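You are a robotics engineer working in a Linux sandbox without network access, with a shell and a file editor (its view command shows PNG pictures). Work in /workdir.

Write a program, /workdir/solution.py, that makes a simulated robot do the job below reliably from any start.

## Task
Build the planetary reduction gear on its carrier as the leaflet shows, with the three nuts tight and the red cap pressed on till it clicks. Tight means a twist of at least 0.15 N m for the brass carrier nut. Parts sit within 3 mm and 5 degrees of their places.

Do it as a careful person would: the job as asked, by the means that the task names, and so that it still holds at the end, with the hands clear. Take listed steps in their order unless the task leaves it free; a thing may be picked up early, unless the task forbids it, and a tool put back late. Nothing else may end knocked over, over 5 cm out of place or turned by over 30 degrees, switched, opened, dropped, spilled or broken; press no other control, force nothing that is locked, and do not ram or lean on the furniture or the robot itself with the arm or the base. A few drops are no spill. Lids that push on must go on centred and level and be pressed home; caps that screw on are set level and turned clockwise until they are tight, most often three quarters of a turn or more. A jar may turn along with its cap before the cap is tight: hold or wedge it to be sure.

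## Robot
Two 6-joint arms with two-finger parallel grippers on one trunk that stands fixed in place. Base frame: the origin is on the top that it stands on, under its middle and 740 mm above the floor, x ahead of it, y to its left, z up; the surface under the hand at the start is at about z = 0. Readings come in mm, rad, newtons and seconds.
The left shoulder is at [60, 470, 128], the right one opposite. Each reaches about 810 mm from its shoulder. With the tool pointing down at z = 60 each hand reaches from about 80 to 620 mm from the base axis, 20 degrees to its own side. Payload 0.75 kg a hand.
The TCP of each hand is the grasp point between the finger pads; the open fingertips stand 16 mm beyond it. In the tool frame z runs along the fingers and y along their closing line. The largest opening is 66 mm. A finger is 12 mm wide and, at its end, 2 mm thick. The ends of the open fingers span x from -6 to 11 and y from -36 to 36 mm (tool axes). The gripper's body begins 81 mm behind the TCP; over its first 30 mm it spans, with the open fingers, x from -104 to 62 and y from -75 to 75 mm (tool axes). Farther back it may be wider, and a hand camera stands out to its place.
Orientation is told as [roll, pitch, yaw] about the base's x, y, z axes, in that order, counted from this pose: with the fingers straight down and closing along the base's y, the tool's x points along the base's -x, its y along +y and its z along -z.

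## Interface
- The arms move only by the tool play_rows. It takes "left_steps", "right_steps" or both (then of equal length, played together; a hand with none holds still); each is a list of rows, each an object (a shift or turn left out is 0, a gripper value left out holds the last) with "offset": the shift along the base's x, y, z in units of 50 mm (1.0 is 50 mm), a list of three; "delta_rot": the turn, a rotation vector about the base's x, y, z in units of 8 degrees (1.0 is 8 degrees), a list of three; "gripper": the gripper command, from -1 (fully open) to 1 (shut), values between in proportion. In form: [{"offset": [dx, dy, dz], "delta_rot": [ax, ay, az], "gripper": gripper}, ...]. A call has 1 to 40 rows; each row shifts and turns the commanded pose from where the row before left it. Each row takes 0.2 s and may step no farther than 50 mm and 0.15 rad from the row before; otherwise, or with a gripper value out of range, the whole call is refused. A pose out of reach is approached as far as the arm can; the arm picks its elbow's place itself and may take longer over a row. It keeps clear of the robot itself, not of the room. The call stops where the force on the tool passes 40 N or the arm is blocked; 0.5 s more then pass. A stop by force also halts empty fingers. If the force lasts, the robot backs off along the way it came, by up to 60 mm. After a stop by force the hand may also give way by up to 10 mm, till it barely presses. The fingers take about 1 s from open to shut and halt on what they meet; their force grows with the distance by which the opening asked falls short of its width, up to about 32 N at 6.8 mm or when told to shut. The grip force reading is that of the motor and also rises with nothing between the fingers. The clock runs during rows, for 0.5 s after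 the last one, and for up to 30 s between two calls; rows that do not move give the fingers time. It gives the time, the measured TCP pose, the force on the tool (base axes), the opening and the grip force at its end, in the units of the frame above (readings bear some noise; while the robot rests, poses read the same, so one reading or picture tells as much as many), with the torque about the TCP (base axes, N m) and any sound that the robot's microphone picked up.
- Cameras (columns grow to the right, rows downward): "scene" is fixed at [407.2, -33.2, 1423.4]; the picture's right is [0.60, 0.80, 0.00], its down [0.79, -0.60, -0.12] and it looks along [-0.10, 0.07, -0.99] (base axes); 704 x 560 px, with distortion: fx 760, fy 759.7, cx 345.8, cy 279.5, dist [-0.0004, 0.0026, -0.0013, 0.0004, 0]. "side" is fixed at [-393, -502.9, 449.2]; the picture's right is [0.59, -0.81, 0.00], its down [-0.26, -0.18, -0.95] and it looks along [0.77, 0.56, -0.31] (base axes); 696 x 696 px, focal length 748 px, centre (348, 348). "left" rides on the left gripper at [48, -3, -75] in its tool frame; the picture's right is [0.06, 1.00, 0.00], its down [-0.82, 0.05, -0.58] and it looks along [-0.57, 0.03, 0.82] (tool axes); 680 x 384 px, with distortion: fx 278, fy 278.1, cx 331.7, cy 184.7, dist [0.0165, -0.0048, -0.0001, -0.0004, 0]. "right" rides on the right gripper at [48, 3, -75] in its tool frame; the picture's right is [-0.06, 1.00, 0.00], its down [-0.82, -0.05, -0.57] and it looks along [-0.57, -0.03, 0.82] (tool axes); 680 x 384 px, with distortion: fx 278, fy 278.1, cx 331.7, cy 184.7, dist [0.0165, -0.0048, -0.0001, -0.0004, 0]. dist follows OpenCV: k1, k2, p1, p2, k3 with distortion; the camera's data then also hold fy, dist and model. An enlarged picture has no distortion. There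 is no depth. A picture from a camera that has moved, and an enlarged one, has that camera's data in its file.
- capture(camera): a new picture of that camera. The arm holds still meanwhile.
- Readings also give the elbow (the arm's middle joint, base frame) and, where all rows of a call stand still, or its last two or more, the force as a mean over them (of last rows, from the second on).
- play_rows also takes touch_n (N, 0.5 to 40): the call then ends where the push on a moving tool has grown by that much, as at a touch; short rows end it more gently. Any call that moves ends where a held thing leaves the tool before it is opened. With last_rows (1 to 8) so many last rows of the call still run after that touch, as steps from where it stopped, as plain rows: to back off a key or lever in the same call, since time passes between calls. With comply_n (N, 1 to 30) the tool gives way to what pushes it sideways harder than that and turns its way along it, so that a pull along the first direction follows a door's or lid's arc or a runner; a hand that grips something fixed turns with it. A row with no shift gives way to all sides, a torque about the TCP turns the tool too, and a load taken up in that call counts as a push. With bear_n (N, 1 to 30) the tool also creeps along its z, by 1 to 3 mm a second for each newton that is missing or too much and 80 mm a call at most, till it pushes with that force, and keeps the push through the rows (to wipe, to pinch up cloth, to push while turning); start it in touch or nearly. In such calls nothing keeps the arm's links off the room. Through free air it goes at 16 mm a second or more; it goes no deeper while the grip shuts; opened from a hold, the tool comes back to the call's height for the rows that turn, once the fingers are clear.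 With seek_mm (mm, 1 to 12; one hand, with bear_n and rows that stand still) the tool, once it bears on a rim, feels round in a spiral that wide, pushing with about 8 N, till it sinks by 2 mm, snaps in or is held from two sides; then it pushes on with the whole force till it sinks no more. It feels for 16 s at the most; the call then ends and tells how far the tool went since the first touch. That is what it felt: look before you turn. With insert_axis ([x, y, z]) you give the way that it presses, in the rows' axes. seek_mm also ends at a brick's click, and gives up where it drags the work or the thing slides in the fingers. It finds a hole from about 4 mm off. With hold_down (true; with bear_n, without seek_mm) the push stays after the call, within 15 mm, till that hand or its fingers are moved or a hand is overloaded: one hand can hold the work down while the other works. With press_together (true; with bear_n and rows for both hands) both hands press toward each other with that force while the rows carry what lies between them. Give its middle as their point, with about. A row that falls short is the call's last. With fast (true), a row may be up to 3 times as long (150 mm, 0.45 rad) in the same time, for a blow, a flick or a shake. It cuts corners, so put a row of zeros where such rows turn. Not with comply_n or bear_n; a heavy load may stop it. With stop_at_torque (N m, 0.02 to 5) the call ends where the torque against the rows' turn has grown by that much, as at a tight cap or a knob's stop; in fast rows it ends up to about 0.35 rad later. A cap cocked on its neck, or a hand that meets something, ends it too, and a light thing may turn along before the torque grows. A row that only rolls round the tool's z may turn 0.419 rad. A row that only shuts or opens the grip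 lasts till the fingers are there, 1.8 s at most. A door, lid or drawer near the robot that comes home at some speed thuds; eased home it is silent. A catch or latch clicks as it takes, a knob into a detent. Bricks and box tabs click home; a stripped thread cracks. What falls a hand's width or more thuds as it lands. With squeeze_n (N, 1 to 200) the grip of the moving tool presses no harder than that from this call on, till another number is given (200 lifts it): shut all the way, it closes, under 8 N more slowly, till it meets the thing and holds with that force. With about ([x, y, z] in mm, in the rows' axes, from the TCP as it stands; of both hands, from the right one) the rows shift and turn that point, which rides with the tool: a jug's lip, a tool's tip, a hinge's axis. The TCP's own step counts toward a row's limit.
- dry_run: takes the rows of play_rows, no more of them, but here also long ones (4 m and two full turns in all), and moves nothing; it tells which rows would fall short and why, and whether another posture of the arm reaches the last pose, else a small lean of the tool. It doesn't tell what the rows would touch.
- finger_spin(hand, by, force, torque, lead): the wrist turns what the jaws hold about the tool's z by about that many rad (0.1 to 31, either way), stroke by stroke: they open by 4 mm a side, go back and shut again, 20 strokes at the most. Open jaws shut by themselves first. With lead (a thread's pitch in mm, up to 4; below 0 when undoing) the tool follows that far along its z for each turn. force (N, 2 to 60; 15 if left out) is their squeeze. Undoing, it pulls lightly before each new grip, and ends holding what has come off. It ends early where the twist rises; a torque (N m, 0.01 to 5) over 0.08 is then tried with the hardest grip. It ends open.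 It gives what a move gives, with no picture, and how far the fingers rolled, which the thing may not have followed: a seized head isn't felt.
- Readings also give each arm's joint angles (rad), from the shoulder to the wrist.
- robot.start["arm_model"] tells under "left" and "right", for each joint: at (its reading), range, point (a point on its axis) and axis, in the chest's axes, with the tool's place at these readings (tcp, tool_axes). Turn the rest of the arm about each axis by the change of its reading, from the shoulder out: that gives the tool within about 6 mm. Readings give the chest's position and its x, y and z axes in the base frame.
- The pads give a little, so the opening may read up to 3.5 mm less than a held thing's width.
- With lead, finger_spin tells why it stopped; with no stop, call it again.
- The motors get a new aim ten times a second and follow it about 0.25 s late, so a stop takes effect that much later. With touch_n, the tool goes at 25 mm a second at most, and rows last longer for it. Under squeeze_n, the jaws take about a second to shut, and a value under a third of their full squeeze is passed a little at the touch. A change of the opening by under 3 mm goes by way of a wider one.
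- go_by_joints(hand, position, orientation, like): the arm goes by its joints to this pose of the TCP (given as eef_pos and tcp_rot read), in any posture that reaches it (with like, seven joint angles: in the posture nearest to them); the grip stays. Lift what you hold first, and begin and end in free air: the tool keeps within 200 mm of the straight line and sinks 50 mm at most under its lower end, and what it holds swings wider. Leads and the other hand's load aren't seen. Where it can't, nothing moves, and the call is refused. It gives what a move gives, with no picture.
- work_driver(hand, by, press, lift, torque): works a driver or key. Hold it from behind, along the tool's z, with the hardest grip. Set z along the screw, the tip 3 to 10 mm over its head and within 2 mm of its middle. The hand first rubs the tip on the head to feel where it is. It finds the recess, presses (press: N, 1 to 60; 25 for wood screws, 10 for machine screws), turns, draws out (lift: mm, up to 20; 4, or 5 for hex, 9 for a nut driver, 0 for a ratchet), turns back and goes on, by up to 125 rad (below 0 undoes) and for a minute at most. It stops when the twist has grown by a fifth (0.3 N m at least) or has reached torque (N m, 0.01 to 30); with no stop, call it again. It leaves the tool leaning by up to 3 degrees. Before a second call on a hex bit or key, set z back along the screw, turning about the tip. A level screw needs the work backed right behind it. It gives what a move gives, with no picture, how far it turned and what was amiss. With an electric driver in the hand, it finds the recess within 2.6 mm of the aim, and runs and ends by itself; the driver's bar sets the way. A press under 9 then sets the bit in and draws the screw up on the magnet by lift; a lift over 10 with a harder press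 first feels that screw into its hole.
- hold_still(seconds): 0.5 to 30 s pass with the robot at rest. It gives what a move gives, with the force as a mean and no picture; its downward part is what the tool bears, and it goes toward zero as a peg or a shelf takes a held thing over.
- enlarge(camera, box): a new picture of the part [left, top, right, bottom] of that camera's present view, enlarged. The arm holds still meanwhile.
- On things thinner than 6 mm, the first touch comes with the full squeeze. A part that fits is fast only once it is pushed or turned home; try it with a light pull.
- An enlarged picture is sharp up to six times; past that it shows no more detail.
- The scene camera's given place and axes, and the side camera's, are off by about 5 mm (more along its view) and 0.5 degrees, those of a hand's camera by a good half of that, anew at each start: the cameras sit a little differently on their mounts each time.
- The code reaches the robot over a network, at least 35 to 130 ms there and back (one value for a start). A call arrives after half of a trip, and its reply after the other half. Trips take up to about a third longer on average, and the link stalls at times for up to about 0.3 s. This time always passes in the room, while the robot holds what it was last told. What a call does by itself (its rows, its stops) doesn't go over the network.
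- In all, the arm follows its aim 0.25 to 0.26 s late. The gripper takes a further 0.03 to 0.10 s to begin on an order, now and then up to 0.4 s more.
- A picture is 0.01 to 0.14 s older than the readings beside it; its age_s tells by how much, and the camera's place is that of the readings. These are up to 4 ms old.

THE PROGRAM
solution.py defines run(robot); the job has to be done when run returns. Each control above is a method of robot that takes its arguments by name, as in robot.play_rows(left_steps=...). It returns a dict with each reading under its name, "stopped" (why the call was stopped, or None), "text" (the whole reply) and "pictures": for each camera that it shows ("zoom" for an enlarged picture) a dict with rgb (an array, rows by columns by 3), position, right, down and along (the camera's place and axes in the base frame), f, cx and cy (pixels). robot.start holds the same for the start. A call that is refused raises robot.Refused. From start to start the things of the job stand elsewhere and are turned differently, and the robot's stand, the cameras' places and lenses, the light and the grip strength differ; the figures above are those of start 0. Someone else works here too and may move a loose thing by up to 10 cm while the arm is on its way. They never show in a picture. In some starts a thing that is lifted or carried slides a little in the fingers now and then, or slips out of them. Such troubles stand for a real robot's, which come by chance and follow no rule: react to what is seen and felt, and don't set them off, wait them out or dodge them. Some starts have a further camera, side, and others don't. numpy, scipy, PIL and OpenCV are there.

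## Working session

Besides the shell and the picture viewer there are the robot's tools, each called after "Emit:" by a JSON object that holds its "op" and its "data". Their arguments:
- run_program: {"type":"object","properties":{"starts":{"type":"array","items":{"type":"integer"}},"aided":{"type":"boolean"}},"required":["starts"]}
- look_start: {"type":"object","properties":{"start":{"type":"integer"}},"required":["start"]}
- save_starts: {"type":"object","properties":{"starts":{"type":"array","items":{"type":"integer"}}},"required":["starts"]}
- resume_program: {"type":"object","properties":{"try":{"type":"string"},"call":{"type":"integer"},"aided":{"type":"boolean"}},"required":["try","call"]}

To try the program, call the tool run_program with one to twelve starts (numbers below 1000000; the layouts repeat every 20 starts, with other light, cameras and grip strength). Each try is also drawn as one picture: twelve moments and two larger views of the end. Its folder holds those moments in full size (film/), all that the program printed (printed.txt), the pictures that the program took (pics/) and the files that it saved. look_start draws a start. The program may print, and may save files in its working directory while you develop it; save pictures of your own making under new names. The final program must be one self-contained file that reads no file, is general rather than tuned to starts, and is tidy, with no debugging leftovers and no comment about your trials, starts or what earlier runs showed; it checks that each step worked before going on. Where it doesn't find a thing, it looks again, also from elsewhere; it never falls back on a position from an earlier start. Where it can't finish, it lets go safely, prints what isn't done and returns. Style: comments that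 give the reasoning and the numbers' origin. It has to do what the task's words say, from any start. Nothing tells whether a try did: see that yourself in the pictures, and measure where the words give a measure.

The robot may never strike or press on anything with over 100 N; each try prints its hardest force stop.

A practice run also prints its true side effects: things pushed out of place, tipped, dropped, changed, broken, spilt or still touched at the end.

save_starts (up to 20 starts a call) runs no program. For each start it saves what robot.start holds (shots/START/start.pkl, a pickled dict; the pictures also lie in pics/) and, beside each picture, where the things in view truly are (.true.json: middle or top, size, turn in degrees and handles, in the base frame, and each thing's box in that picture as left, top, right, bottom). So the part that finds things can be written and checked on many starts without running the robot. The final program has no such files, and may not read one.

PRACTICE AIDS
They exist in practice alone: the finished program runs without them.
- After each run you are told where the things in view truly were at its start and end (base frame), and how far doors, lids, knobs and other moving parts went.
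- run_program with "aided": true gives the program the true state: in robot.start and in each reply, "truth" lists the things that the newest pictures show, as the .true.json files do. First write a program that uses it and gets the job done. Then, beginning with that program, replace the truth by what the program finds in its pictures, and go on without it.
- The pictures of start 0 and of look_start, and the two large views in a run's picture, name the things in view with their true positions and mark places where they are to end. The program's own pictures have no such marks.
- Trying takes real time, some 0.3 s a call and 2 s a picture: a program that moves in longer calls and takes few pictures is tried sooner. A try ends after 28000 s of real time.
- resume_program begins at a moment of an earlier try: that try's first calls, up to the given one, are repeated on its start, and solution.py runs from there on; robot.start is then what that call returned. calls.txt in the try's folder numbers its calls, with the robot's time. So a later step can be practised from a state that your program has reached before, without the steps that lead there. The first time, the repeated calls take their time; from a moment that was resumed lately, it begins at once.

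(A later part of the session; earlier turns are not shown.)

```bash
cd /workdir; cat src/e_bench.py src/f_look.py src/dev.py
```

```text
# --------------------------------------------------------------------------------------------
# Room to move: the hand is a cloud of points, everything else is made of rings and boxes
# --------------------------------------------------------------------------------------------

def lattice(xs, ys, zs):
    return np.array([(x, y, z) for x in xs for y in ys for z in zs], float)


def finger_points(opening, heights):
    """Points round both fingers at these heights over their tips. They taper to 10 x 1.5 mm."""
    one = np.vstack([lattice(np.linspace(-1.7 - 0.352 * s, 8.4 + 0.189 * s, 3 if s < 20 else 4),
                             opening / 2 + np.array([0.096 * s, 1.5 + 0.479 * min(s, 55)]), [16 - s]) for s in heights])
    return np.array([one, one * (1, -1, 1)])


# The fingers' rail, the camera, the bracket opposite it and the wrist, each with some mm to spare
BODY = np.vstack([lattice((-34, 0, 30), np.linspace(-82, 82, 9), (-66,)),
                  lattice((40, 54, 68), (-18, 0, 18), (-66, -95)),
                  lattice((-64,), (-36, -12, 12, 36), (-98,)), lattice((-88, -110), (-36, -12, 12, 36), (-104,)),
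                  lattice((-126,), (-36, 0, 36), (-135,)), lattice((-45, 45), (-45, 0, 45), (-140, -200))])


@functools.lru_cache(64)
def hand_points(opening):
    return np.vstack([*finger_points(opening, (0, 3, 7, 12, 18, 25, 33, 43, 55, 68)), BODY])


class Ring:
    def __init__(self, T, inner, outer, z0, z1):
        self.back, self.size = inv(T), (inner, outer, z0, z1)
        self.middle, self.span = apply(T, (0, 0, (z0 + z1) / 2)), math.hypot(outer, (z1 - z0) / 2)

    def distance(self, points):
        P, (inner, outer, z0, z1) = apply(self.back, points), self.size
        r = np.hypot(P[..., 0], P[..., 1])
        side = np.maximum(r - outer, inner - r) if inner else r - outer
        end = np.maximum(P[..., 2] - z1, z0 - P[..., 2])
        return np.where((side > 0) & (end > 0), np.hypot(side, end), np.maximum(side, end))


class Box:
    def __init__(self, T, low, high):
        self.back, self.low, self.high = inv(T), np.array(low, float), np.array(high, float)
        self.middle, self.span = apply(T, (self.low + self.high) / 2), np.linalg.norm(self.high - self.low) / 2

    def distance(self, points):
        P = apply(self.back, points)
        return np.maximum(P - self.high, self.low - P).max(-1)


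def gaps(solids, points):
    """How near each cloud of points comes to each solid: [solid, cloud]."""
    flat = points.reshape(-1, 3)
    low, high = flat.min(0) - 30, flat.max(0) + 30
    near = [s for s in solids if (s.middle + s.span > low).all() and (s.middle - s.span < high).all()]
    return np.array([s.distance(points).min(-1) for s in near] + [np.full(points.shape[:-2], 30.0)])


class Part:
    def __init__(self, kind, T, seated=False):
        self.kind, self.T, self.seated = kind, T, seated

    @property
    def middle(self):
        return apply(self.T, self.kind.middle)

    def solids(self):
        return [Ring(self.T, *size) for size in self.kind.rings]


class Bench:
    """What stands where. The carrier is fixed to the kit's board, so its pose places the rest."""
    BOARD = np.array([(-85.0, -369.5), (213.0, 369.0)])  # opposite corners in the carrier's axes

    def __init__(self, arms):
        self.arms, self.active, self.carrier = arms, arms[0], None
        self.parts, self.sockets, self.pegs = [], [], []
        self.lost = []     # kinds of parts that have gone, and from where
        self.spurned = []  # poses of the tool in which something failed

    @property
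    def ground(self):
        """The carrier's axes, down on the table."""
        return self.carrier @ pose(-DISC_TOP * Z)

    @property
    def fitter(self):
        """The arm that is nearer to the carrier."""
        return min(self.arms, key=lambda arm: np.linalg.norm(arm.shoulder - self.carrier[:3, 3]))

    def past_edge(self, point):
        """How far (mm) a point lies outside the board."""
        p = apply(inv(self.ground), point)[:2]
        return np.r_[self.BOARD[0] - p, p - self.BOARD[1]].max()

    def over_carrier(self, point, margin=0):
        return np.linalg.norm((point - self.carrier[:3, 3])[:2]) < 66 + margin

    def within(self, point):
        """Whether a part could lie here: round the board, but not behind the leaflet."""
        x, y, _ = apply(inv(self.ground), point)
        return self.past_edge(point) < 250 and not (x > 255 and abs(y) < 215)

    def levels(self, point, margin):
        """The heights of the surfaces within this margin of a point."""
        outside = self.past_edge(point)
        board = outside < margin and not self.over_carrier(point, -margin)
        return [0.0] * int(outside > -margin) + [BOARD_TOP] * int(board) + [DISC_TOP] * int(self.over_carrier(point, margin))

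    def enter(self, kind, T, seated=False):
        part = Part(kind, T, seated)
        (self.sockets if kind is SOCKET else self.parts).append(part)
        return part

    def seated(self, *kinds):
        return [part for part in self.parts if part.seated and (part.kind in kinds or not kinds)]

    def missing(self):
        return [kind for kind, count in KIT.items() if sum(p.kind is kind for p in self.parts + self.sockets) < count]

    def furniture(self):
        """The table, the board and the carrier; the leaflet, which leans back by 30 degrees; the wall."""
        ground, disc = self.ground, self.carrier
        found = [Box(np.eye(4), (-500, -1500, -50), (1500, 1500, 0)),
                 Box(ground, (*self.BOARD[0], 0), (*self.BOARD[1], BOARD_TOP)),
                 Box(ground, (-60, -60, 0), (60, 60, 21.5)), Box(ground, (-69, -42, 0), (69, 42, 19)),
                 Box(ground, (-42, -69, 0), (42, 69, 19)), Ring(disc, 0, 65.8, -20, 0), Ring(disc, 0, 7, 0, 48.4),
                 Box(ground @ pose(247 * X, about_y(30 * DEG)), (0, -225, 0), (100, 225, 305)),
                 Box(ground, (420, -1500, 0), (1000, 1500, 1000))]
        for stud in STUDS:
            found += [Ring(disc @ pose(stud), 0, 7.5, 0, 19.6), Ring(disc @ pose(stud), 0, 4, 0, 42.4)]
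        return found

    def solids(self, arm=None, without=None):
        """All that is in the way, but for one part; given an arm, also the other arm's hand."""
        found = [Ring(np.eye(4), 0, 55, 0, 130), Ring(np.eye(4), 0, 25, 0, 500)]  # the pole between the arms
        for other in self.arms:
            base = pose(other.shoulder * (1, 1, 0))
            found += [Ring(base, 0, 106, 0, 8), Ring(base, 0, 65, 0, 330)]
            if arm not in (None, other):
                found.append(Ring(other.tool(), 0, 130, -300, 20))
        for part in self.parts + self.sockets:
            if part is not without:
                found += part.solids()
        return found + self.pegs + (self.furniture() if self.carrier is not None else [])

    def route(self, arm, goal, opening):
        """Joint readings that rise, cross as low as is safe, and come down to the goal."""
        points = hand_points(max(opening or 0, arm.width))
        if arm.held:
            points = np.vstack([points, apply(arm.hold, arm.held.points)])
        solids, last, routes = self.solids(arm), arm.solve(goal), []
        for height in (58, 78, 100, 125, 160, 210):  # no loose part stands higher than 48 mm
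            ends = []
            for T, q in ((arm.tool(), arm.q), (goal, last)):
                rise = height - apply(T, points)[:, 2].min()
                if rise > 1:
                    T = moved(T, rise * Z)
                    for _ in range(30):  # the arm reaches less far higher up
                        if arm.solve(T)[2] < 0.38:
                            T = moved(T, 4 * unit((arm.shoulder - T[:3, 3]) * (1, 1, 0)))
                    q = arm.solve(T)
                ends.append(q)
            across = np.array([apply(arm.tool(ends[0] + share * (ends[1] - ends[0])), points) for share in np.linspace(0, 1, 25)])
            routes.append((min(gaps(solids, across).min(), across[..., 2].min() - 45), ends))
            if routes[-1][0] > 8:
                break
        room, ends = max(routes, key=lambda route: route[0])
        if room < 8: DEV.note('tight route', room)  #dev
        legs = ((arm.q, ends[0], True, 22), (ends[0], ends[1], False, 32 if arm.held else 46), (ends[1], last, True, 20))
        return [q for leg in legs if np.abs(leg[0] - leg[1]).max() > 1e-4 for q in arm.leg(*leg)] or [last]

    def travel(self, arm, goal, opening=None):
        """Only one arm at a time works over the board."""
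        for other in self.arms:
            if other is not arm:
                self.park(other)
        self.active = arm
        arm.follow(self.route(arm, goal, opening), opening=opening)

    def park(self, arm):
        side = np.sign(arm.shoulder[1])
        goal = pose((320, 410 * side, 230), about_z(-0.25 * side) @ DOWN)
        if np.linalg.norm(arm.miss(goal)) > 40:
            self.active = arm
            arm.follow(self.route(arm, goal, None))


# --------------------------------------------------------------------------------------------
# Looking with a hand's camera, and learning from the fingers and the carrier where it truly is
# --------------------------------------------------------------------------------------------

def look(arm, centre, size):
    """The hand camera's picture, enlarged round centre so that it is size (mm) high."""
    T = arm.tool() @ arm.mount
    lens = arm.robot.start['pictures'][arm.side]
    frame = np.array(lens['rgb'].shape[1::-1], float)
    P = apply(inv(T), centre)
    half = frame / 2 * np.clip(lens['f'] * size * np.linalg.norm(P) / P[2] ** 2 / frame[1], 1 / 6, 0.99)
    middle = np.clip(np.array([lens['cx'], lens['cy']]) + lens['f'] * P[:2] / P[2], half, frame - half)
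    reply = arm.robot.enlarge(camera=arm.side, box=[float(v) for v in (*(middle - half), *(middle + half))])
    view = View(next(iter(reply['pictures'].values())), T)
    mask_fingers(view, arm.mount, arm.width)
    DEV.view(view, arm)  #dev
    return view


def mask_fingers(view, mount, opening):
    root = lattice((-25, 24), (opening / 2 + 14, opening / 2 + 130), (-40, -52))
    for points in (*finger_points(opening, (0, 55, 75)), root, root * (1, -1, 1)):
        view.ignore(view.silhouette(apply(inv(mount), points), int(view.f / 200) + 2))


def sighting_pose(arm, target, distance, R):
    """The tool's pose in which the camera has target this far off, 18 degrees from the tool's z:
    the fingertips begin at 27."""
    return pose(target - R @ (arm.mount[:3, 3] + distance * about_y(-18 * DEG) @ Z), R)


def vantage(bench, arm, target, distance, yaws):
    """A clear pose from which the camera looks down on target; None if there is none."""
    across = np.cross(unit((target - arm.shoulder) * (1, 1, 0)), Z)
    solids, points, choices = bench.solids(), hand_points(WIDEST), []
    for yaw in yaws:
        for lean in np.arange(-5, 6) * 0.15:
            T = sighting_pose(arm, target, distance, turn(lean * across) @ about_z(yaw) @ DOWN)
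            slant = math.acos(unit((T @ arm.mount)[:3, 3] - target)[2])
            cost = arm.strain(T) + 3 * abs(slant - 0.3) + 0.2 * abs(arm.solve(T)[5] - arm.q[5])
            if np.isfinite(cost) and gaps(solids, apply(T, points)).min() > 15:
                choices.append((cost, T))
    return min(choices, key=lambda choice: choice[0])[1] if choices else None


def shifted(view, T, pixels):
    return moved(T, np.r_[pixels * T[2, 3] / view.f, 0])


def find_fingers(arm):
    """Their tips' edges, as a Fit of the tool's pose."""
    shape = Shape()
    for side in (-1, 1):
        y = arm.width / 2 - 0.12
        outer, near, far = np.array([(8.4, y + 1.49, 16), (8.34, y, 16), (-1.68, y, 16)]) * (1, side, 1)
        shape.line(outer, near, 3).line(near, far, 14)
        shape.line(outer, outer + 25 * np.array([0.189, 0.479 * side, -1]), 30)
        shape.line(far, far + 25 * np.array([-0.352, 0.096 * side, -1]), 30)
    view = look(arm, apply(arm.tool(), TIP), 0.56 * arm.width + 22)
    view.blind[:] = 0
    T = inv(arm.mount)
    _, shift = view.slide(shape, T, view.f * 0.07, 1 + int(view.f / 500))
    return view.fit(shape, shifted(view, T, shift), spread(4, 0.01), 6)


def find_carrier(view, guess, reach):
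    tries, loose = [], spread(10, 0.1)
    yaws, heights = ((0, -0.06, 0.06, -0.12, 0.12), (0, -15, 15)) if reach > 20 else ((0,), (0,))
    for yaw in yaws:
        for height in heights:
            T = inv(view.T) @ guess @ pose(height * Z, about_z(yaw))
            score, shift = view.slide(CARRIER, T, reach * view.f / T[2, 3], 3, 160)
            tries.append((score, shifted(view, T, shift)))
    tries.sort(key=lambda found: -found[0])
    best = max((view.fit(CARRIER, T, loose, 8) for _, T in tries[:4]), key=lambda fit: fit.score)
    return view.fit(CARRIER, best.T, loose, 3)


def calibrate(arms, sightings, carrier):
    """Least squares over both arms' errors and the carrier's pose, which is level at a known height.

    A sighting is (arm, its joints, a Fit of the carrier), or (arm, None, a Fit of its fingers).
    """
    prior = np.r_[[0.05] * 6, [0.002] * 3, [2.5] * 3, [0.005] * 3]  # how large the errors may be
    for round_ in range(6):
        level = pose((*carrier[:2, 3], DISC_TOP), about_z(heading(carrier[:, 0])))
        x = np.r_[arms[0].errors, arms[1].errors, step_between(level, carrier)]
        A = np.diag(1 / np.r_[prior, prior, 100, 100, 0.1, 0.0003, 0.0003, 0.3] ** 2)
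        b = -A @ x
        for arm, q, fit in sightings:
            H, first = np.zeros((6, 36)), 15 * arms.index(arm)
            seen = arm.mount @ fit.T
            H[:, first + 9:first + 15] = carried(fit.T)
            noise = fit.covariance + spread(0.1, 0.0003)
            if q is None:
                miss = step_between(np.eye(4), seen)
            else:
                joints = carried(seen) @ arm.rates(arm.true_angles(q))
                H[:, first:first + 6] = joints
                H[:, first + 6:first + 9] = (joints * arm.weights(q))[:, [1, 2, 4]]
                H[:, 30:] = -np.eye(6)
                noise = noise + spread(0.15, 0.001, seen)
                miss = step_between(carrier, arm.tool(q) @ seen)
            weight = np.linalg.inv(noise)
            if round_ > 2:  # a sighting that disagrees with the rest counts for less
                weight /= 1 + miss @ weight @ miss / 30
            A += H.T @ weight @ H
            b -= H.T @ weight @ miss
        change = np.linalg.solve(A, b)
        arms[0].errors, arms[1].errors = x[:15] + change[:15], x[15:30] + change[15:30]
        carrier = nudged(carrier, change[30:])
    return carrier


# Views of the carrier that differ enough to tell the joints' errors apart:
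# distance, and the tool's yaw, pitch and roll from facing it. The right arm has to lean to see it.
STANCES = {'left': [(330, 0, -0.12, 0), (220, -1.2, 0.1, 0), (260, -2.2, -0.1, 0), (280, -0.3, -0.15, -0.45),
                    (300, 0, -0.35, 0), (280, 0.3, -0.15, 0.45), (230, 1.2, 0.1, 0), (200, 0, 0, 0)],
           'right': [(360, 0, -0.25, 0), (400, -0.5, -0.6, 0.2), (330, -0.8, -0.3, 0.4), (280, 0, -0.35, 0),
                     (420, 0.3, -0.6, 0), (330, 0.8, -0.3, -0.4), (230, 0, -0.3, 0)]}


def get_bearings(bench):
    """Finds the carrier and takes out the errors of some degrees in the arms' readings."""
    sightings = []
    carrier = pose((280, 100, DISC_TOP))
    for arm in bench.arms[::-1]:
        side = np.sign(arm.shoulder[1])
        for pitch in (0.5, 0.2, 0.7):  # other backgrounds, should the fingers not stand out
            arm.move(pose((320, 410 * side, 250), about_z(-0.4 * side) @ about_y(pitch) @ DOWN), 45, False)
            for opening in (20, WIDEST):
                arm.grip(opening)
                fit = find_fingers(arm)
                DEV.note('fingers', arm.side, fit.score)  #dev
                if fit.score > 0.45:
                    sightings.append((arm, None, fit))
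                    calibrate(bench.arms, sightings, carrier)
            if sum(seer is arm for seer, _, _ in sightings) >= 2:
                break

    def sight(arm, guess, stance, reach):
        distance, yaw, pitch, roll = stance
        R = about_z(heading(guess[:3, 3] - arm.shoulder) + yaw) @ turn(roll * X) @ about_y(pitch) @ DOWN
        T = sighting_pose(arm, guess[:3, 3], distance, R)
        if not np.isfinite(arm.strain(T)):
            return False
        arm.move(T, 45, False)
        view = look(arm, guess[:3, 3], 150 + 2 * reach)
        fit = find_carrier(view, guess, reach)
        DEV.note('carrier', arm.side, fit.score, step_between(guess, view.T @ fit.T) * (1, 1, 1, 57, 57, 57))  #dev
        if fit.score > 0.35:
            sightings.append((arm, arm.q.copy(), fit))
            bench.carrier = calibrate(bench.arms, sightings, guess)
        return fit.score > 0.35

    left = bench.arms[0]
    places = [moved(carrier, (x, y, 0)) for y in (0, 130, -130, 260) for x in (0, 120)]
    if not any(sight(left, place, STANCES['left'][0], 80) for place in places):
        raise Trouble('the carrier was not found')
    for arm, other in (bench.arms, bench.arms[::-1]):
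        bench.park(other)
        seen = int(arm is left)
        for stance in STANCES[arm.side][seen:]:
            seen += sight(arm, bench.carrier, stance, 15 if seen else 70)
        if seen < 3:
            raise Trouble(f'the {arm.side} camera could not make out the carrier')
    DEV.note('errors', *(arm.errors[:6] / DEG for arm in bench.arms), bench.carrier[:3, 3], heading(bench.carrier[:, 0]) / DEG)  #dev


# ---- development only ----
import pickle as _pk, time as _tm
np.set_printoptions(precision=2, suppress=True, linewidth=220)
class _Rec:
    """Wraps the robot and records every call, with pictures."""
    def __init__(s, robot):
        s._r = robot; s.start = robot.start; s.Refused = robot.Refused; s.n = 0; s.tag = ''; s.clock = robot.start['clock']
        s.f = open('log.pkl', 'wb'); s._put('start', {}, robot.start)
    def _put(s, name, kw, r):
        d = {a: b for a, b in r.items() if a != 'pictures'}
        d['pictures'] = {c: {a: (b if a != 'rgb' else cv2.imencode('.jpg', b[..., ::-1], [cv2.IMWRITE_JPEG_QUALITY, 97, cv2.IMWRITE_JPEG_SAMPLING_FACTOR, cv2.IMWRITE_JPEG_SAMPLING_FACTOR_444])[1]) for a, b in p.items()} for c, p in r.get('pictures', {}).items()}
        _pk.dump({'n': s.n, 'call': name, 'kw': kw, 'r': d, 'tag': s.tag, 'wall': _tm.time(), 'cpu': _tm.process_time()}, s.f); s.f.flush()
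        s.clock = r.get('clock', s.clock)
    def __getattr__(s, name):
        fn = getattr(s._r, name)
        def call(**kw):
            r = fn(**kw); s.n += 1; s._put(name, kw, r)
            if r.get('stopped'): DEV.note('STOPPED', r['stopped'])
            for l in r.get('text', '').split('\n'):
                if 'heard' in l: DEV.note('SOUND', l[l.index('heard'):][:60])
            return r
        return call
class _Dev:
    robot = None; out = None
    def begin(s, robot):
        s.robot = _Rec(robot); s.out = open('out.txt', 'w', buffering=1); s.meta = open('views.pkl', 'wb'); s.t0 = _tm.time(); return s.robot
    def note(s, *a):
        a = [round(float(x), 2) if isinstance(x, (float, np.floating)) else x for x in a]
        if s.out: print(s.robot.n, *a, file=s.out)
        elif getattr(s, 'loud', 0): print(*a)
    def view(s, view, arm):
        if s.out: view.n = s.robot.n; _pk.dump(('view', view.n, view.T, arm.side, arm.mount, arm.width), s.meta); s.meta.flush()
    def anchor(s, view):
        if s.out: _pk.dump(('anchor', view.n, view.T), s.meta)
    def step(s, bench, done):
        s.note('==== step', len(done), LEAFLET[len(done)].kind.name, 'clock', s.robot.clock, 'wall', round(_tm.time() - s.t0), 'cpu', round(_tm.process_time()))
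        s.robot.tag = '%d %s' % (len(done), LEAFLET[len(done)].kind.name)
        P = lambda L: [(p.kind.name, p.T, p.seated) for p in L]
        arms = [{k: v for k, v in a.__dict__.items() if k not in ('robot', 'reply', 'held')} for a in bench.arms]
        _pk.dump(dict(n=s.robot.n, done=len(done), arms=arms, carrier=bench.carrier, parts=P(bench.parts), sockets=P(bench.sockets), pegs=[r.__dict__ for r in bench.pegs], active=bench.arms.index(bench.active)), open('state%02d.pkl' % len(done), 'wb'))
    def restore(s, robot, path):
        st = _pk.load(open(path, 'rb')); K = {k.name: k for k in KIT}; arms = []
        for d in st['arms']:
            a = Arm.__new__(Arm); a.__dict__.update(d); a.robot = robot; a.held = None; arms.append(a)
        b = Bench(arms); b.carrier = st['carrier']; b.active = arms[st['active']]
        for name, T, seated in st['parts'] + st['sockets']: b.enter(K[name], T, seated)
        for d in st['pegs']: r = Ring.__new__(Ring); r.__dict__.update(d); b.pegs.append(r)
        return b, LEAFLET[:st['done']]
    def end(s):
        s.note('==== end clock', s.robot.clock, 'wall', round(_tm.time() - s.t0), 'cpu', round(_tm.process_time())); print('calls', s.robot.n, 'clock', s.robot.clock, 'wall', round(_tm.time() - s.t0))
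    def mark(s, view, name, T, text=''):
        if s.out: _pk.dump(('mark', view.n, name, inv(view.T) @ T, text), s.meta); s.meta.flush()
    def found(s, view, tag, found):
        d = lambda f: '%s %s t%d q%.2f s%.2f w%.1f' % (f.kind.name, np.round(f.middle, 1), math.acos(np.clip(f.T[2, 2], -1, 1)) / DEG, f.quality, f.score, f.worth)
        rest = [f for f in found[1:] if f.kind is not found[0].kind or abs(f.T[:3, 2] @ found[0].T[:3, 2]) < .9 or f.T[2, 2] * found[0].T[2, 2] < -.5 or abs(f.middle[2] - found[0].middle[2]) > 4]
        s.note(tag, 'v%d' % view.n, ' | '.join(d(f) for f in found[:1] + rest[:1]))
        if found: s.mark(view, found[0].kind.name, found[0].T, '%s %.2f' % (tag, found[0].quality))
DEV = _Dev()
```

```bash
cd /workdir; cat src/g_find.py src/h_plan.py
```

```text
# --------------------------------------------------------------------------------------------
# Finding loose parts: each way in which each kind can rest is tried against the picture
# --------------------------------------------------------------------------------------------

class Sighting:
    """A Fit of a kind, in the base frame."""

    def __init__(self, kind, view, fit):
        self.kind, self.view, self.T, self.score, self.share = kind, view, view.T @ fit.T, fit.score, fit.share
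        self.middle = apply(self.T, kind.middle)
        self.quality = (fit.score + fit.weakest) / 2
        # Clutter matches a quarter of any outline by chance; the rest counts by its length (mm).
        self.worth = (self.quality - 0.25) * math.sqrt(fit.length / view.scale(self.middle))


def resting_doubt(kind, T, shift, height, tilt, yaw):
    """The covariance of a part at T that can slide and turn on what it lies on."""
    return spread((shift, shift, height), (tilt, tilt, yaw), inv(pose(apply(T, kind.middle))) @ T)


def lying(kind, bearing):
    """The turn of a part that lies on its side with its top this way, and its middle's height."""
    R = about_z(bearing) @ about_y(np.pi / 2)
    return (R @ about_y(0.09) @ about_z(30 * DEG), 10.4) if kind is NUT else (R, kind.radius)  # on flange and flat


def rests(bench, kind, point, odd):
    """The kind's poses over a point: upright, or if odd lying, leaning and upside down."""
    outside, levels = bench.past_edge(point), bench.levels(point, 16)
    ways = []  # the turn, and the height of the middle
    if kind in PEGGED:  # off its peg is odd for these
        ways += [(np.eye(3), level + kind.height / 2) for level in (levels if odd else [PEG_TOP] * int(outside < 0))]
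    elif not odd:
        ways += [(np.eye(3), level + kind.height / 2) for level in levels]
    if odd and kind in (PIN, CAGE, NUT, CAP):
        count = 24 if kind is NUT else 16 if kind in (PIN, CAP) else 10
        for k in range(count):
            R, height = lying(kind, k / count * np.pi * (1 if kind.reversible else 2))
            ways += [(R, level + height) for level in levels]
        if not kind.reversible:
            ways += [(DOWN, level + kind.height / 2) for level in levels]
    elif odd and -kind.radius < outside < kind.radius + 15:
        for k in range(8):  # with its lower rim on the table and its underside on the board's edge
            out = bench.ground[:3, :3] @ polar(1, k * 45 * DEG)
            if bench.past_edge(point + 10 * out) - bench.past_edge(point - 10 * out) > 12:
                for foot in (1.85, 1.35, 1.05, 0.88):  # from that rim to the edge, in radii
                    tilt = math.asin(min(BOARD_TOP / (foot * kind.radius), 0.75))
                    height = kind.radius * math.sin(tilt) + kind.height / 2 * math.cos(tilt)
                    ways.append((turn(tilt * np.cross(Z, out)), height))
    return [pose(np.r_[point[:2], height] - R @ kind.middle, R) for R, height in ways]


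def slid(view, kind, T, reach):
    """The best place for a part within reach (mm) of T at the same height, and its score."""
    middle = apply(T, kind.middle)
    scale = view.scale(middle)
    score, shift = view.slide(kind.shape, inv(view.T) @ T, reach * scale, 2 + int(scale > 3.5))
    return score, moved(T, view.place(view.pixel(middle) + shift, middle[2]) - middle)


def spins(kind, T, always=False):
    """T turned about its axis, in steps over one tooth or side."""
    count = {COVER: 24, NUT: 5}.get(kind, 4) if kind.turns and (always or abs(T[2, 2]) > 0.3) else 1
    return [T @ pose(R=about_z(2 * np.pi * (k - count // 2) / count / max(kind.turns, 1))) for k in range(count)]


def fitted(view, kind, T):
    """Fits a loose part that has been placed to a few pixels."""
    T = max((slid(view, kind, spun, 2.5) for spun in spins(kind, T)), key=lambda found: found[0])[1]
    upright = abs(T[2, 2]) > 0.995
    tilt = 0.01 if upright else 0.04 if abs(T[2, 2]) < 0.2 else 0.15
    doubt = resting_doubt(kind, T, 3, 1.0 if upright else 1.5, tilt, 0.15)
    return Sighting(kind, view, view.fit(kind.shape, inv(view.T) @ T, doubt, 4))


def redness(view, point):
    """How far red outweighs green round a point: about 0.3 for wood and brass, over 1 for the cap."""
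    u, v = np.clip(view.pixel(point), 0, view.size - 1).astype(int)
    half = int(6 * view.scale(point))
    patch = view.rgb[max(v - half, 0):v + half + 1, max(u - half, 0):u + half + 1].reshape(-1, 3) + 3.0
    return float(np.median(np.log(patch[:, 0] / patch[:, 1])))


def plausible(bench, sighting):
    """Whether it has the right colour, and rests on something without being sunk in it."""
    kind, points = sighting.kind, apply(sighting.T, sighting.kind.points)
    if (kind is CAP) != (redness(sighting.view, sighting.middle) > 0.75) or gaps(bench.furniture(), points).min() < -3.5:
        return False
    if kind.radius > 12 and sighting.T[:3, 2] @ unit(sighting.view.T[:3, 3] - sighting.middle) < 0.4:
        return False  # a disc seen edge on would match any straight line
    lowest = points[:, 2].argmin()
    levels = bench.levels(sighting.middle, 4) + bench.levels(points[lowest], 4) * int(0.3 < sighting.T[2, 2] < 0.995)
    levels += [PEG_TOP] * int(kind in PEGGED)
    return np.abs(np.array(levels) - points[lowest, 2]).min() < 4


def candidates(bench, view, kind, points, reach, odd):
    """Sightings of a kind within reach of the points."""
    tries, found = [], []
    for point in points:
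        scored = sorted((slid(view, kind, T, reach) for T in rests(bench, kind, point, odd)), key=lambda t: -t[0])
        tries += [(score, T) for score, T in scored[:4] if score > 0.28]
    for _, T in sorted(tries, key=lambda t: -t[0]):
        if sum(np.linalg.norm(s.middle - apply(T, kind.middle)) < 14 for s in found) < 4:
            found.append(fitted(view, kind, T))
    return [s for s in found if s.share > (0.3 if kind.radius > 40 else 0.7) and plausible(bench, s)]


def rivals(kind):
    """The other kinds that a part could be taken for."""
    return [other for other in KIT if other is not kind and (other.radius > 40) == (kind.radius > 40)]


def identify(bench, view, kinds, point, reach=12, expected=None):
    """The best account of what a close picture shows near a point; None if there is no good one."""
    found = [s for kind in kinds for odd in (False, True) for s in candidates(bench, view, kind, [point], reach, odd)]
    found = [s for s in found if not overlaps(bench, s)]
    if expected is not None:
        found.append(fitted(view, kinds[0], slid(view, kinds[0], expected, reach)[1]))
    found.sort(key=lambda s: -s.worth)
    DEV.found(view, 'identify', found)  #dev
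    return found[0] if found and found[0].quality > (0.36 if found[0].kind is PIN else 0.45) else None


def cover_up(view, kind, T):
    """Keeps the edges of a part that is accounted for out of further searches."""
    C = inv(view.T) @ T
    if apply(C, kind.points)[:, 2].min() > 20:
        mask = view.silhouette(apply(C, kind.points), 3)
        if kind is ANNULUS:
            gap = [view.silhouette(apply(C, circle(53, z))) for z in (0, 19)]
            mask &= ~(gap[0] & gap[1])
        view.ignore(mask)


def cover_known(bench, view, over_carrier=False):
    """over_carrier: a part may have fallen on the carrier's disc, so that isn't covered."""
    for part in bench.parts + bench.sockets:
        cover_up(view, part.kind, part.T)
    posts = [at + lattice((-7, 7), (-7, 7), (DISC_TOP, 90)) for at in [np.zeros(3)] + STUDS]
    foot = [np.vstack([circle(66, 27), circle(66, DISC_TOP)]), lattice((-69, 69), (-69, 69), (12, 21))]
    leaflet = apply(pose(250 * X, about_y(30 * DEG)), lattice((0,), (-222, 222), (0, 60)))
    for points in posts + [leaflet] + foot * int(not over_carrier):
        P = apply(inv(view.T) @ bench.ground, points)
        if P[:, 2].min() > 20:
            view.ignore(view.silhouette(P, 2))
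    (x0, y0), (x1, y1) = bench.BOARD
    corners = apply(bench.ground, [(x0, y0, 0), (x1, y0, 0), (x1, y1, 0), (x0, y1, 0)])
    margin = int(2.5 * view.scale(view.place(view.size / 2, 0)))
    for k in range(4):
        for height in (0, BOARD_TOP):
            view.ignore_line(corners[[k - 1, k]] + height * Z, margin)


def unrest(view, point):
    """For each pixel, how far (mm) it is from a patch with edges of most directions."""
    scale = view.scale(point)
    window = (2 * int(13 * scale) + 1,) * 2
    amounts = np.sort([cv2.blur(np.float32(layer > 0.35), window) for layer in view.direction_maps(2)], axis=0)
    return cv2.distanceTransform((amounts[2] < 0.012 / scale).astype(np.uint8), cv2.DIST_L2, 3) / scale


def proposals(bench, view, kinds, odd):
    """What a wide picture seems to show besides the known things."""
    middle, found = view.place(view.size / 2, 15), []
    calm = unrest(view, middle)
    for kind in kinds:
        step = 40 if kind.radius > 40 else 24
        axis = np.arange(-260, 261, step)
        grid = middle + lattice(axis, axis, (0,))
        uv = view.pixel(grid)
        u, v = np.clip(uv, 0, view.size - 1).astype(int).T
        near = (np.abs(uv - np.c_[u, v]) < step).all(1) & (calm[v, u] < step / 2 + kind.radius * (kind is ANNULUS))
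        found += candidates(bench, view, kind, [p for p in grid[near] if bench.within(p)], 0.6 * step, odd)
    edges = view.direction_maps(2).max(0) > 0.35
    for s in found:  # print and folded cloth have edges all round what seems a part; real ones stand free
        P, scale = apply(inv(view.T) @ s.T, s.kind.points), view.scale(s.middle)
        s.worth -= 4 * edges[view.silhouette(P, int(10 * scale)) & ~view.silhouette(P, int(3 * scale))].mean()
    return [s for s in found if s.quality > 0.2]


def overlaps(bench, sighting):
    """Whether a known thing stands there. A small part may lie within the annulus."""
    for part in bench.parts + bench.sockets:
        apart = np.linalg.norm((part.middle - sighting.middle)[:2])
        small, large = sorted((part.kind, sighting.kind), key=lambda kind: kind.radius)
        inside = large is ANNULUS and small is not ANNULUS and apart < 56 - 0.7 * small.radius
        if not inside and apart < large.radius + 0.6 * small.radius:
            return True
    return False


def go_and_look(bench, point, distance, size, yaws=(0, 2.9, -2.9)):
    """A picture of a point from above, by the nearer arm that can; None if neither can."""
    for arm in sorted(bench.arms, key=lambda arm: np.linalg.norm(point - arm.shoulder)):
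        T = vantage(bench, arm, point, distance, yaws)
        if T is not None:
            bench.travel(arm, T, WIDEST)
            return look(arm, point, size)
    return None


def take_stock(bench, points, yaws=(0, 2.9, -2.9), over_carrier=False, close_looks=14):
    """Looks down on the points and enters the parts that were missing."""
    views = [view for view in (go_and_look(bench, point, 280, 185, yaws) for point in points) if view]
    for view in views:
        cover_known(bench, view, over_carrier)

    def enter(sighting):
        bench.enter(sighting.kind, sighting.T)
        DEV.found(sighting.view, 'enter', [sighting])  #dev
        for view in views:
            cover_up(view, sighting.kind, sighting.T)

    # Large parts go first, as their teeth and holes pass for small ones; then what is plain to see.
    for large in (True, False):
        kinds = [kind for kind in bench.missing() if (kind.radius > 40) == large]
        for s in sorted((s for view in views for s in proposals(bench, view, kinds, False)), key=lambda s: -s.worth):
            if s.quality > 0.62 and s.kind in bench.missing() and not overlaps(bench, s):
                enter(s)
    # What is left is faint, or lies oddly. The likeliest places get a close look.
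    kinds, tried = [kind for kind in bench.missing() if kind is not SOCKET], []
    found = [s for view in views for odd in (False, True) for s in proposals(bench, view, kinds, odd)] if kinds else []
    for s in sorted(found, key=lambda s: -s.worth):
        if len(tried) < close_looks and s.kind in bench.missing() and not overlaps(bench, s) \
                and all(np.linalg.norm((s.middle - point)[:2]) > 18 for point in tried):
            tried.append(s.middle)
            DEV.found(s.view, 'doubtful', [s])  #dev
            view = go_and_look(bench, s.middle, 150 + s.kind.radius, 50 + 1.5 * s.kind.radius)
            if view:
                cover_known(bench, view, over_carrier)
                seen = identify(bench, view, [s.kind] + rivals(s.kind), s.middle)
                if seen and seen.kind in bench.missing():
                    enter(seen)


def tiles(bench, shift=(0, 0), margin=0):
    """Points whose pictures overlap and cover the board with 70 mm round it, row by row."""
    points = []
    for row, y in enumerate(np.array([-105, -315] + [-500] * margin + [105, 315] + [500] * margin) + shift[1]):
        xs = np.arange(-105 - 100 * margin, 300 if abs(y) > 200 else 200, 100) + shift[0]
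        points += [apply(bench.ground, (x, y, 15)) for x in (xs[::-1] if row % 2 else xs)]
    return points


def search(bench, kind, near=None):
    """Looks for a missing part: round where it was, then everywhere, then from other sides."""
    rounds = [(tiles(bench), (0, 2.9, -2.9), False), (tiles(bench, (50, 0), 1), (1.0, -1.0, 2.1, -2.1), True)]
    if near is not None:
        near = np.r_[near[:2], 15]
        rounds.insert(0, ([near - 55 * X, near + 55 * X], (0, 2.9, -2.9), bench.over_carrier(near, 40)))
    for points, yaws, over_carrier in rounds:
        if kind not in bench.missing():
            return
        take_stock(bench, points, yaws, over_carrier)


# --------------------------------------------------------------------------------------------
# Planning: which hand takes a part and how, and whether it has to be set down on the way
# --------------------------------------------------------------------------------------------

class Seat:
    """A part's place on the carrier, and the heights above it at which the part may catch.

    guide: the kind that it slides over, which has some play of its own.
    floor: how high over the disc the fingertips stop; a flat ring slides the rest by itself."""

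    def __init__(self, kind, at, height, catches, guide=None, floor=0.7):
        self.kind, self.at, self.height, self.catches = kind, np.array(at, float), height, catches
        self.guide, self.floor = guide, DISC_TOP + floor

    def phase(self, bench):
        """The turn that the part must have on the carrier; None if any will do."""
        def meshed(gear):
            T = inv(bench.carrier) @ gear.T
            if gear.kind is SUN:  # a tooth of one faces a gap of the other
                line = heading(self.at)
                return line + np.pi + np.pi / 16 - (heading(T[:, 0]) - line) * 20 / 16
            line = heading(T[:, 3])
            return line + np.pi / 52 + (heading(T[:, 0]) - line - np.pi) * 16 / 52

        if self.kind in (PLANET, ANNULUS):
            phases = np.array([meshed(gear) for gear in bench.seated(SUN if self.kind is PLANET else PLANET)])
            return float(np.angle(np.exp(1j * self.kind.turns * phases).sum())) / self.kind.turns
        return 0.0 if self.kind is COVER else None

    def poses(self, bench):
        at, phase = self.at, self.phase(bench)
        for guide in bench.seated(self.guide) if self.guide else []:
            offset = (apply(inv(bench.carrier), guide.middle) - self.at) * (1, 1, 0)
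            if np.linalg.norm(offset) < 3:
                at = self.at + 0.7 * offset  # it is measured to a third of its play
        count = 72 if phase is None else self.kind.turns
        return [bench.carrier @ pose(at + self.height * Z, about_z((phase or 0) + 2 * np.pi * k / count)) for k in range(count)]


THREAD_START = 36.0  # the height at which a nut that is put on its stud comes to rest
LEAFLET = [*(Seat(PIN, at, -10, (10,)) for at in PINS),
           Seat(THRUST, (0, 0, 0), 0.5, (48,), floor=6),  # the pins and studs crowd the fingers
           *(Seat(WASHER, at, 0.5, (25.5,), PIN) for at in PINS),
           *(Seat(CAGE, at, 3.5, (22.5,), PIN) for at in PINS),
           Seat(SUN, (0, 0, 0), 3.5, (45,)),
           *(Seat(PLANET, at, 3.5, (22.5, 16), CAGE) for at in PINS),
           Seat(ANNULUS, (0, 0, 0), 0.5, (19,)),
           Seat(COVER, (0, 0, 0), 19.8, (22.4, 17.7, 6)),
           *(Seat(NUT, at, THREAD_START, (6.4,)) for at in STUDS),
           Seat(CAP, (0, 0, 0), 40, (8,))]


def cheapest(options, dear):
    """The least total and its option. Each option begins with a first part of its cost; the rest
    is dear to work out, so that is done only while the option can still win."""
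    best = (np.inf, None)
    for option in sorted(options, key=lambda option: option[0]):
        if option[0] >= best[0]:
            break
        total = option[0] + dear(*option[1:])
        if total < best[0]:
            best = (total, option[1:])
    return best


def effort(bench, arm, G):
    """A cost for a stretched arm, a tilted tool, and a pose like one that has failed."""
    cost = arm.strain(G) + math.acos(min(-G[2, 2], 1.0)) ** 2
    for step in (step_between(G, failed) for failed in bench.spurned):
        cost += 3 * math.exp(-step[:3] @ step[:3] / 40 ** 2 - step[3:] @ step[3:] / 0.5 ** 2)
    return cost


def crowding(solids, G, opening):
    """A cost for what stands close to the hand. Fingertips may just brush the surface below."""
    room = gaps(solids, apply(G, hand_points(opening)))
    return np.inf if room.min() < -1.4 else float(2 * np.exp(-room / 2.5).sum())


def upward(G):
    """The steepest way off a part that keeps it midway between the fingers."""
    return unit(Z - G[2, 1] * G[:3, 1])


def raised(G, height):
    """G moved upward till the open hand is above this height."""
    return moved(G, max(height - apply(G, hand_points(WIDEST))[:, 2].min(), 0) * Z)


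def lookout(bench, part, G):
    """Where the hand stands for a last look at a part that it is to take at G."""
    clear = DISC_TOP + 54 if bench.over_carrier(G[:3, 3], 25) else 54
    return raised(G @ pose(-15 * Z), max(clear, apply(part.T, part.kind.points)[:, 2].max() + 20))


def slant_of(hold):
    """The angle (rad) between the fingers and a part in them: 0 if they come from its top."""
    return np.pi / 2 if abs(hold[1, 2]) > 0.7 else math.atan2(hold[0, 2], -hold[2, 2])


@functools.cache
def grips(kind, steep):
    """Poses of the tool in a part's axes. If the part lies, its y has to be level."""
    if not steep:
        spins_ = (0, np.pi)
    elif kind in (PLANET, NUT):  # on two pairs of teeth, or on two flats
        spins_ = (np.arange(kind.turns) + 0.5 * (kind is PLANET)) * 2 * np.pi / kind.turns
    else:
        spins_ = np.arange(24) * 15 * DEG
    found = []
    for slant in np.arange(-20, 20) * 9 * DEG:
        across = abs(math.sin(slant))  # a slanted fingertip hangs one corner lower
        # A nut is held on the axis that the wrist turns about, the annulus by its rim.
        point = TIP * Z if kind is NUT and not slant else TIP - 1.5 * across * Z - 61 * Y * (kind is ANNULUS)
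        for R in (about_z(spin) @ about_y(slant) @ DOWN for spin in spins_):
            found.append(pose((kind.hold_height + 3 * across) * Z - R @ point, R))
    for R in (np.array([way * Y, way * Z, X]).T for way in (-1, 1) if not steep):  # by its two ends
        found.append(pose(kind.middle + (kind.radius - 1.5) * X - R @ TIP, R))
    return np.array(found)


def grasps(part):
    """Poses of the tool on a part, no more than 56 degrees from upright, and the holds that they give."""
    kind, T = part.kind, part.T
    steep = bool(abs(T[2, 2]) > 0.6)
    if not (kind.turns and steep):
        T = pose(T[:3, 3], about_z(heading(T[:, 2])) @ about_y(math.acos(np.clip(T[2, 2], -1, 1))))
    ends = [T] + [T @ pose(kind.height * Z, DOWN)] * int(kind.reversible and T[2, 2] < 0.6)
    found = [(G, inv(G) @ end) for end in ends for G in end @ grips(kind, steep) if G[2, 2] < -0.55]
    most = max(kind.slant, 0.5 * (kind.radius < 12)) + 0.01 if T[2, 2] > 0.6 else np.inf
    return [(G, hold) for G, hold in found if abs(slant_of(hold)) < most]


def best_grasp(bench, parts, arms, bias, onward=lambda arm, hold: 0):
    """The cost, and (part, arm, tool's pose, hold, opening). bias and onward add to the cost."""
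    solids, options = {part: bench.solids(without=part) for part in parts}, []
    for part in parts:
        for G, hold in grasps(part):
            for arm in arms if np.isfinite(bias(G, hold)) else []:
                cost, width = effort(bench, arm, G) + bias(G, hold), part.kind.span(hold)
                options += [(cost, part, arm, G, hold, width + 14), (cost + 0.7, part, arm, G, hold, width + 8)]

    def dear(part, arm, G, hold, opening):
        cost = crowding(solids[part], G, opening) + 0.3 * arm.strain(lookout(bench, part, G))
        return cost + onward(arm, hold) if np.isfinite(cost) else cost

    return cheapest(options, dear)


def clear_spots(bench, arm, kind):
    """Some flat, free places that this arm reaches, and the arm that fits the parts too; with a cost."""
    def reach(other, point):
        return other.strain(pose(point + 30 * Z, about_z(heading(point - other.shoulder)) @ DOWN))

    solids, spots = bench.solids(), []
    radius = max(kind.radius + 10, 36)
    probe = np.vstack([circle(r, 6) for r in np.arange(radius, 0, -12)])
    for point in bench.carrier[:3, 3] * (1, 1, 0) + lattice(np.arange(-200, 181, 20), np.arange(-220, 241, 20), (0,)):
        levels = bench.levels(point, kind.radius + 12)
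        if len(levels) == 1 and np.linalg.norm(point) > 150:  # the hand turns clear of the pole
            point = point + levels[0] * Z
            spots.append((reach(arm, point) + reach(bench.fitter, point), point))
    chosen = []
    for cost, point in sorted(spots, key=lambda spot: spot[0]):
        if np.isfinite(cost) and len(chosen) < 6 and all(np.linalg.norm(point - other) > 55 for _, other in chosen) \
                and not bench.over_carrier(point, 60) and gaps(solids, point + probe).min() > 4:
            chosen.append((reach(bench.fitter, point), point))
    return chosen


def placing(kind, T, hold, floor):
    """The tool's pose that has a part at T, and how far above it the fingertips have to stay."""
    G = T @ inv(hold)
    return G, max(floor - apply(G, finger_points(kind.span(hold), (0,)))[..., 2].min(), 0)


def best_put(bench, arm, seat, hold, spots, fit=True):
    """The cost, and (the part's next pose, the height of the surface there; None in its seat)."""
    kind, solids, options = seat.kind, bench.solids(), []
    slant = slant_of(hold)

    def distant(other):  # the longer the arm's stretch, the less exact it is
        return 3 * (np.linalg.norm(bench.carrier[:3, 3] - other.shoulder) / 600) ** 2

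    def offer(cost, T, level):
        G, lift = placing(kind, T, hold, seat.floor if level is None else level + 0.5)
        if kind is NUT and level is None:  # the wrist needs room for the first turn
            cost += 0.5 * (arm.solve(G)[5] + 2.2) ** 2 * (arm.solve(G)[5] > -2.2)
        options.append((cost + effort(bench, arm, G), T, level, moved(G, lift * Z)))

    if fit and abs(slant) < kind.slant + 0.1:
        for T in seat.poses(bench):
            offer(distant(arm) + 4 * slant ** 2, T, None)
    for quarters in range(-2, 3):  # upright, or part of the way there
        pitch = slant - quarters * np.pi / 2
        if abs(pitch) < 1.0 and (quarters == 0 or kind.radius < 12):
            for yaw in np.arange(12) * 30 * DEG:
                R = about_z(yaw) @ about_y(pitch) @ DOWN @ hold[:3, :3]
                R = align(R[:, 2], unit(R[:, 2] * ((1, 1, 0) if quarters % 2 else Z))) @ R
                base = -(R @ kind.middle) * (1, 1, 0) - (kind.points @ R[2]).min() * Z
                for cost, spot in spots:
                    offer(2.5 + cost + distant(bench.fitter) + 5 * abs(quarters), pose(spot + base, R), spot[2])

    def dear(T, level, G):
        cost = crowding(solids, G, kind.span(hold) + 6) + 0.3 * arm.strain(raised(G, 54 if level is not None else DISC_TOP + 54))
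        if T[2, 2] < 0.6 and np.isfinite(cost):  # it must be possible to turn it further from there
            limit = math.acos(max(T[2, 2], -1)) - 0.5
            further = best_grasp(bench, [Part(kind, T)], bench.arms, lambda _, new: 0 if abs(slant_of(new)) < limit else np.inf)
            cost += min(max(further[0] - 1, 0), 9)
        return cost

    cost, best = cheapest(options, dear)
    return cost, best and best[:2]


def plan(bench, seat):
    """The grasp that brings one of the loose parts to the seat most easily."""
    spots = {arm: clear_spots(bench, arm, seat.kind) for arm in bench.arms}
    known = {}

    def quarters(_, hold):  # the least that the rest can cost
        return 5 * math.ceil((abs(slant_of(hold)) - 1.0) / (np.pi / 2))

    def onward(arm, hold):
        key = arm, round(slant_of(hold), 2), seat.kind.span(hold)
        if key not in known:
            known[key] = best_put(bench, arm, seat, hold, spots[arm])[0] - quarters(None, hold)
        return known[key]

    parts = [part for part in bench.parts if part.kind is seat.kind and not part.seated]
    cost, grasp = best_grasp(bench, parts, bench.arms, quarters, onward)
    if grasp is None:
        raise Trouble(f'no hand can get at the {seat.kind.name}' if parts else f'no {seat.kind.name} is to be found')
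    DEV.note('plan', seat.kind.name, cost, grasp[0].middle, grasp[1].side)  #dev
    return grasp[:4]
```

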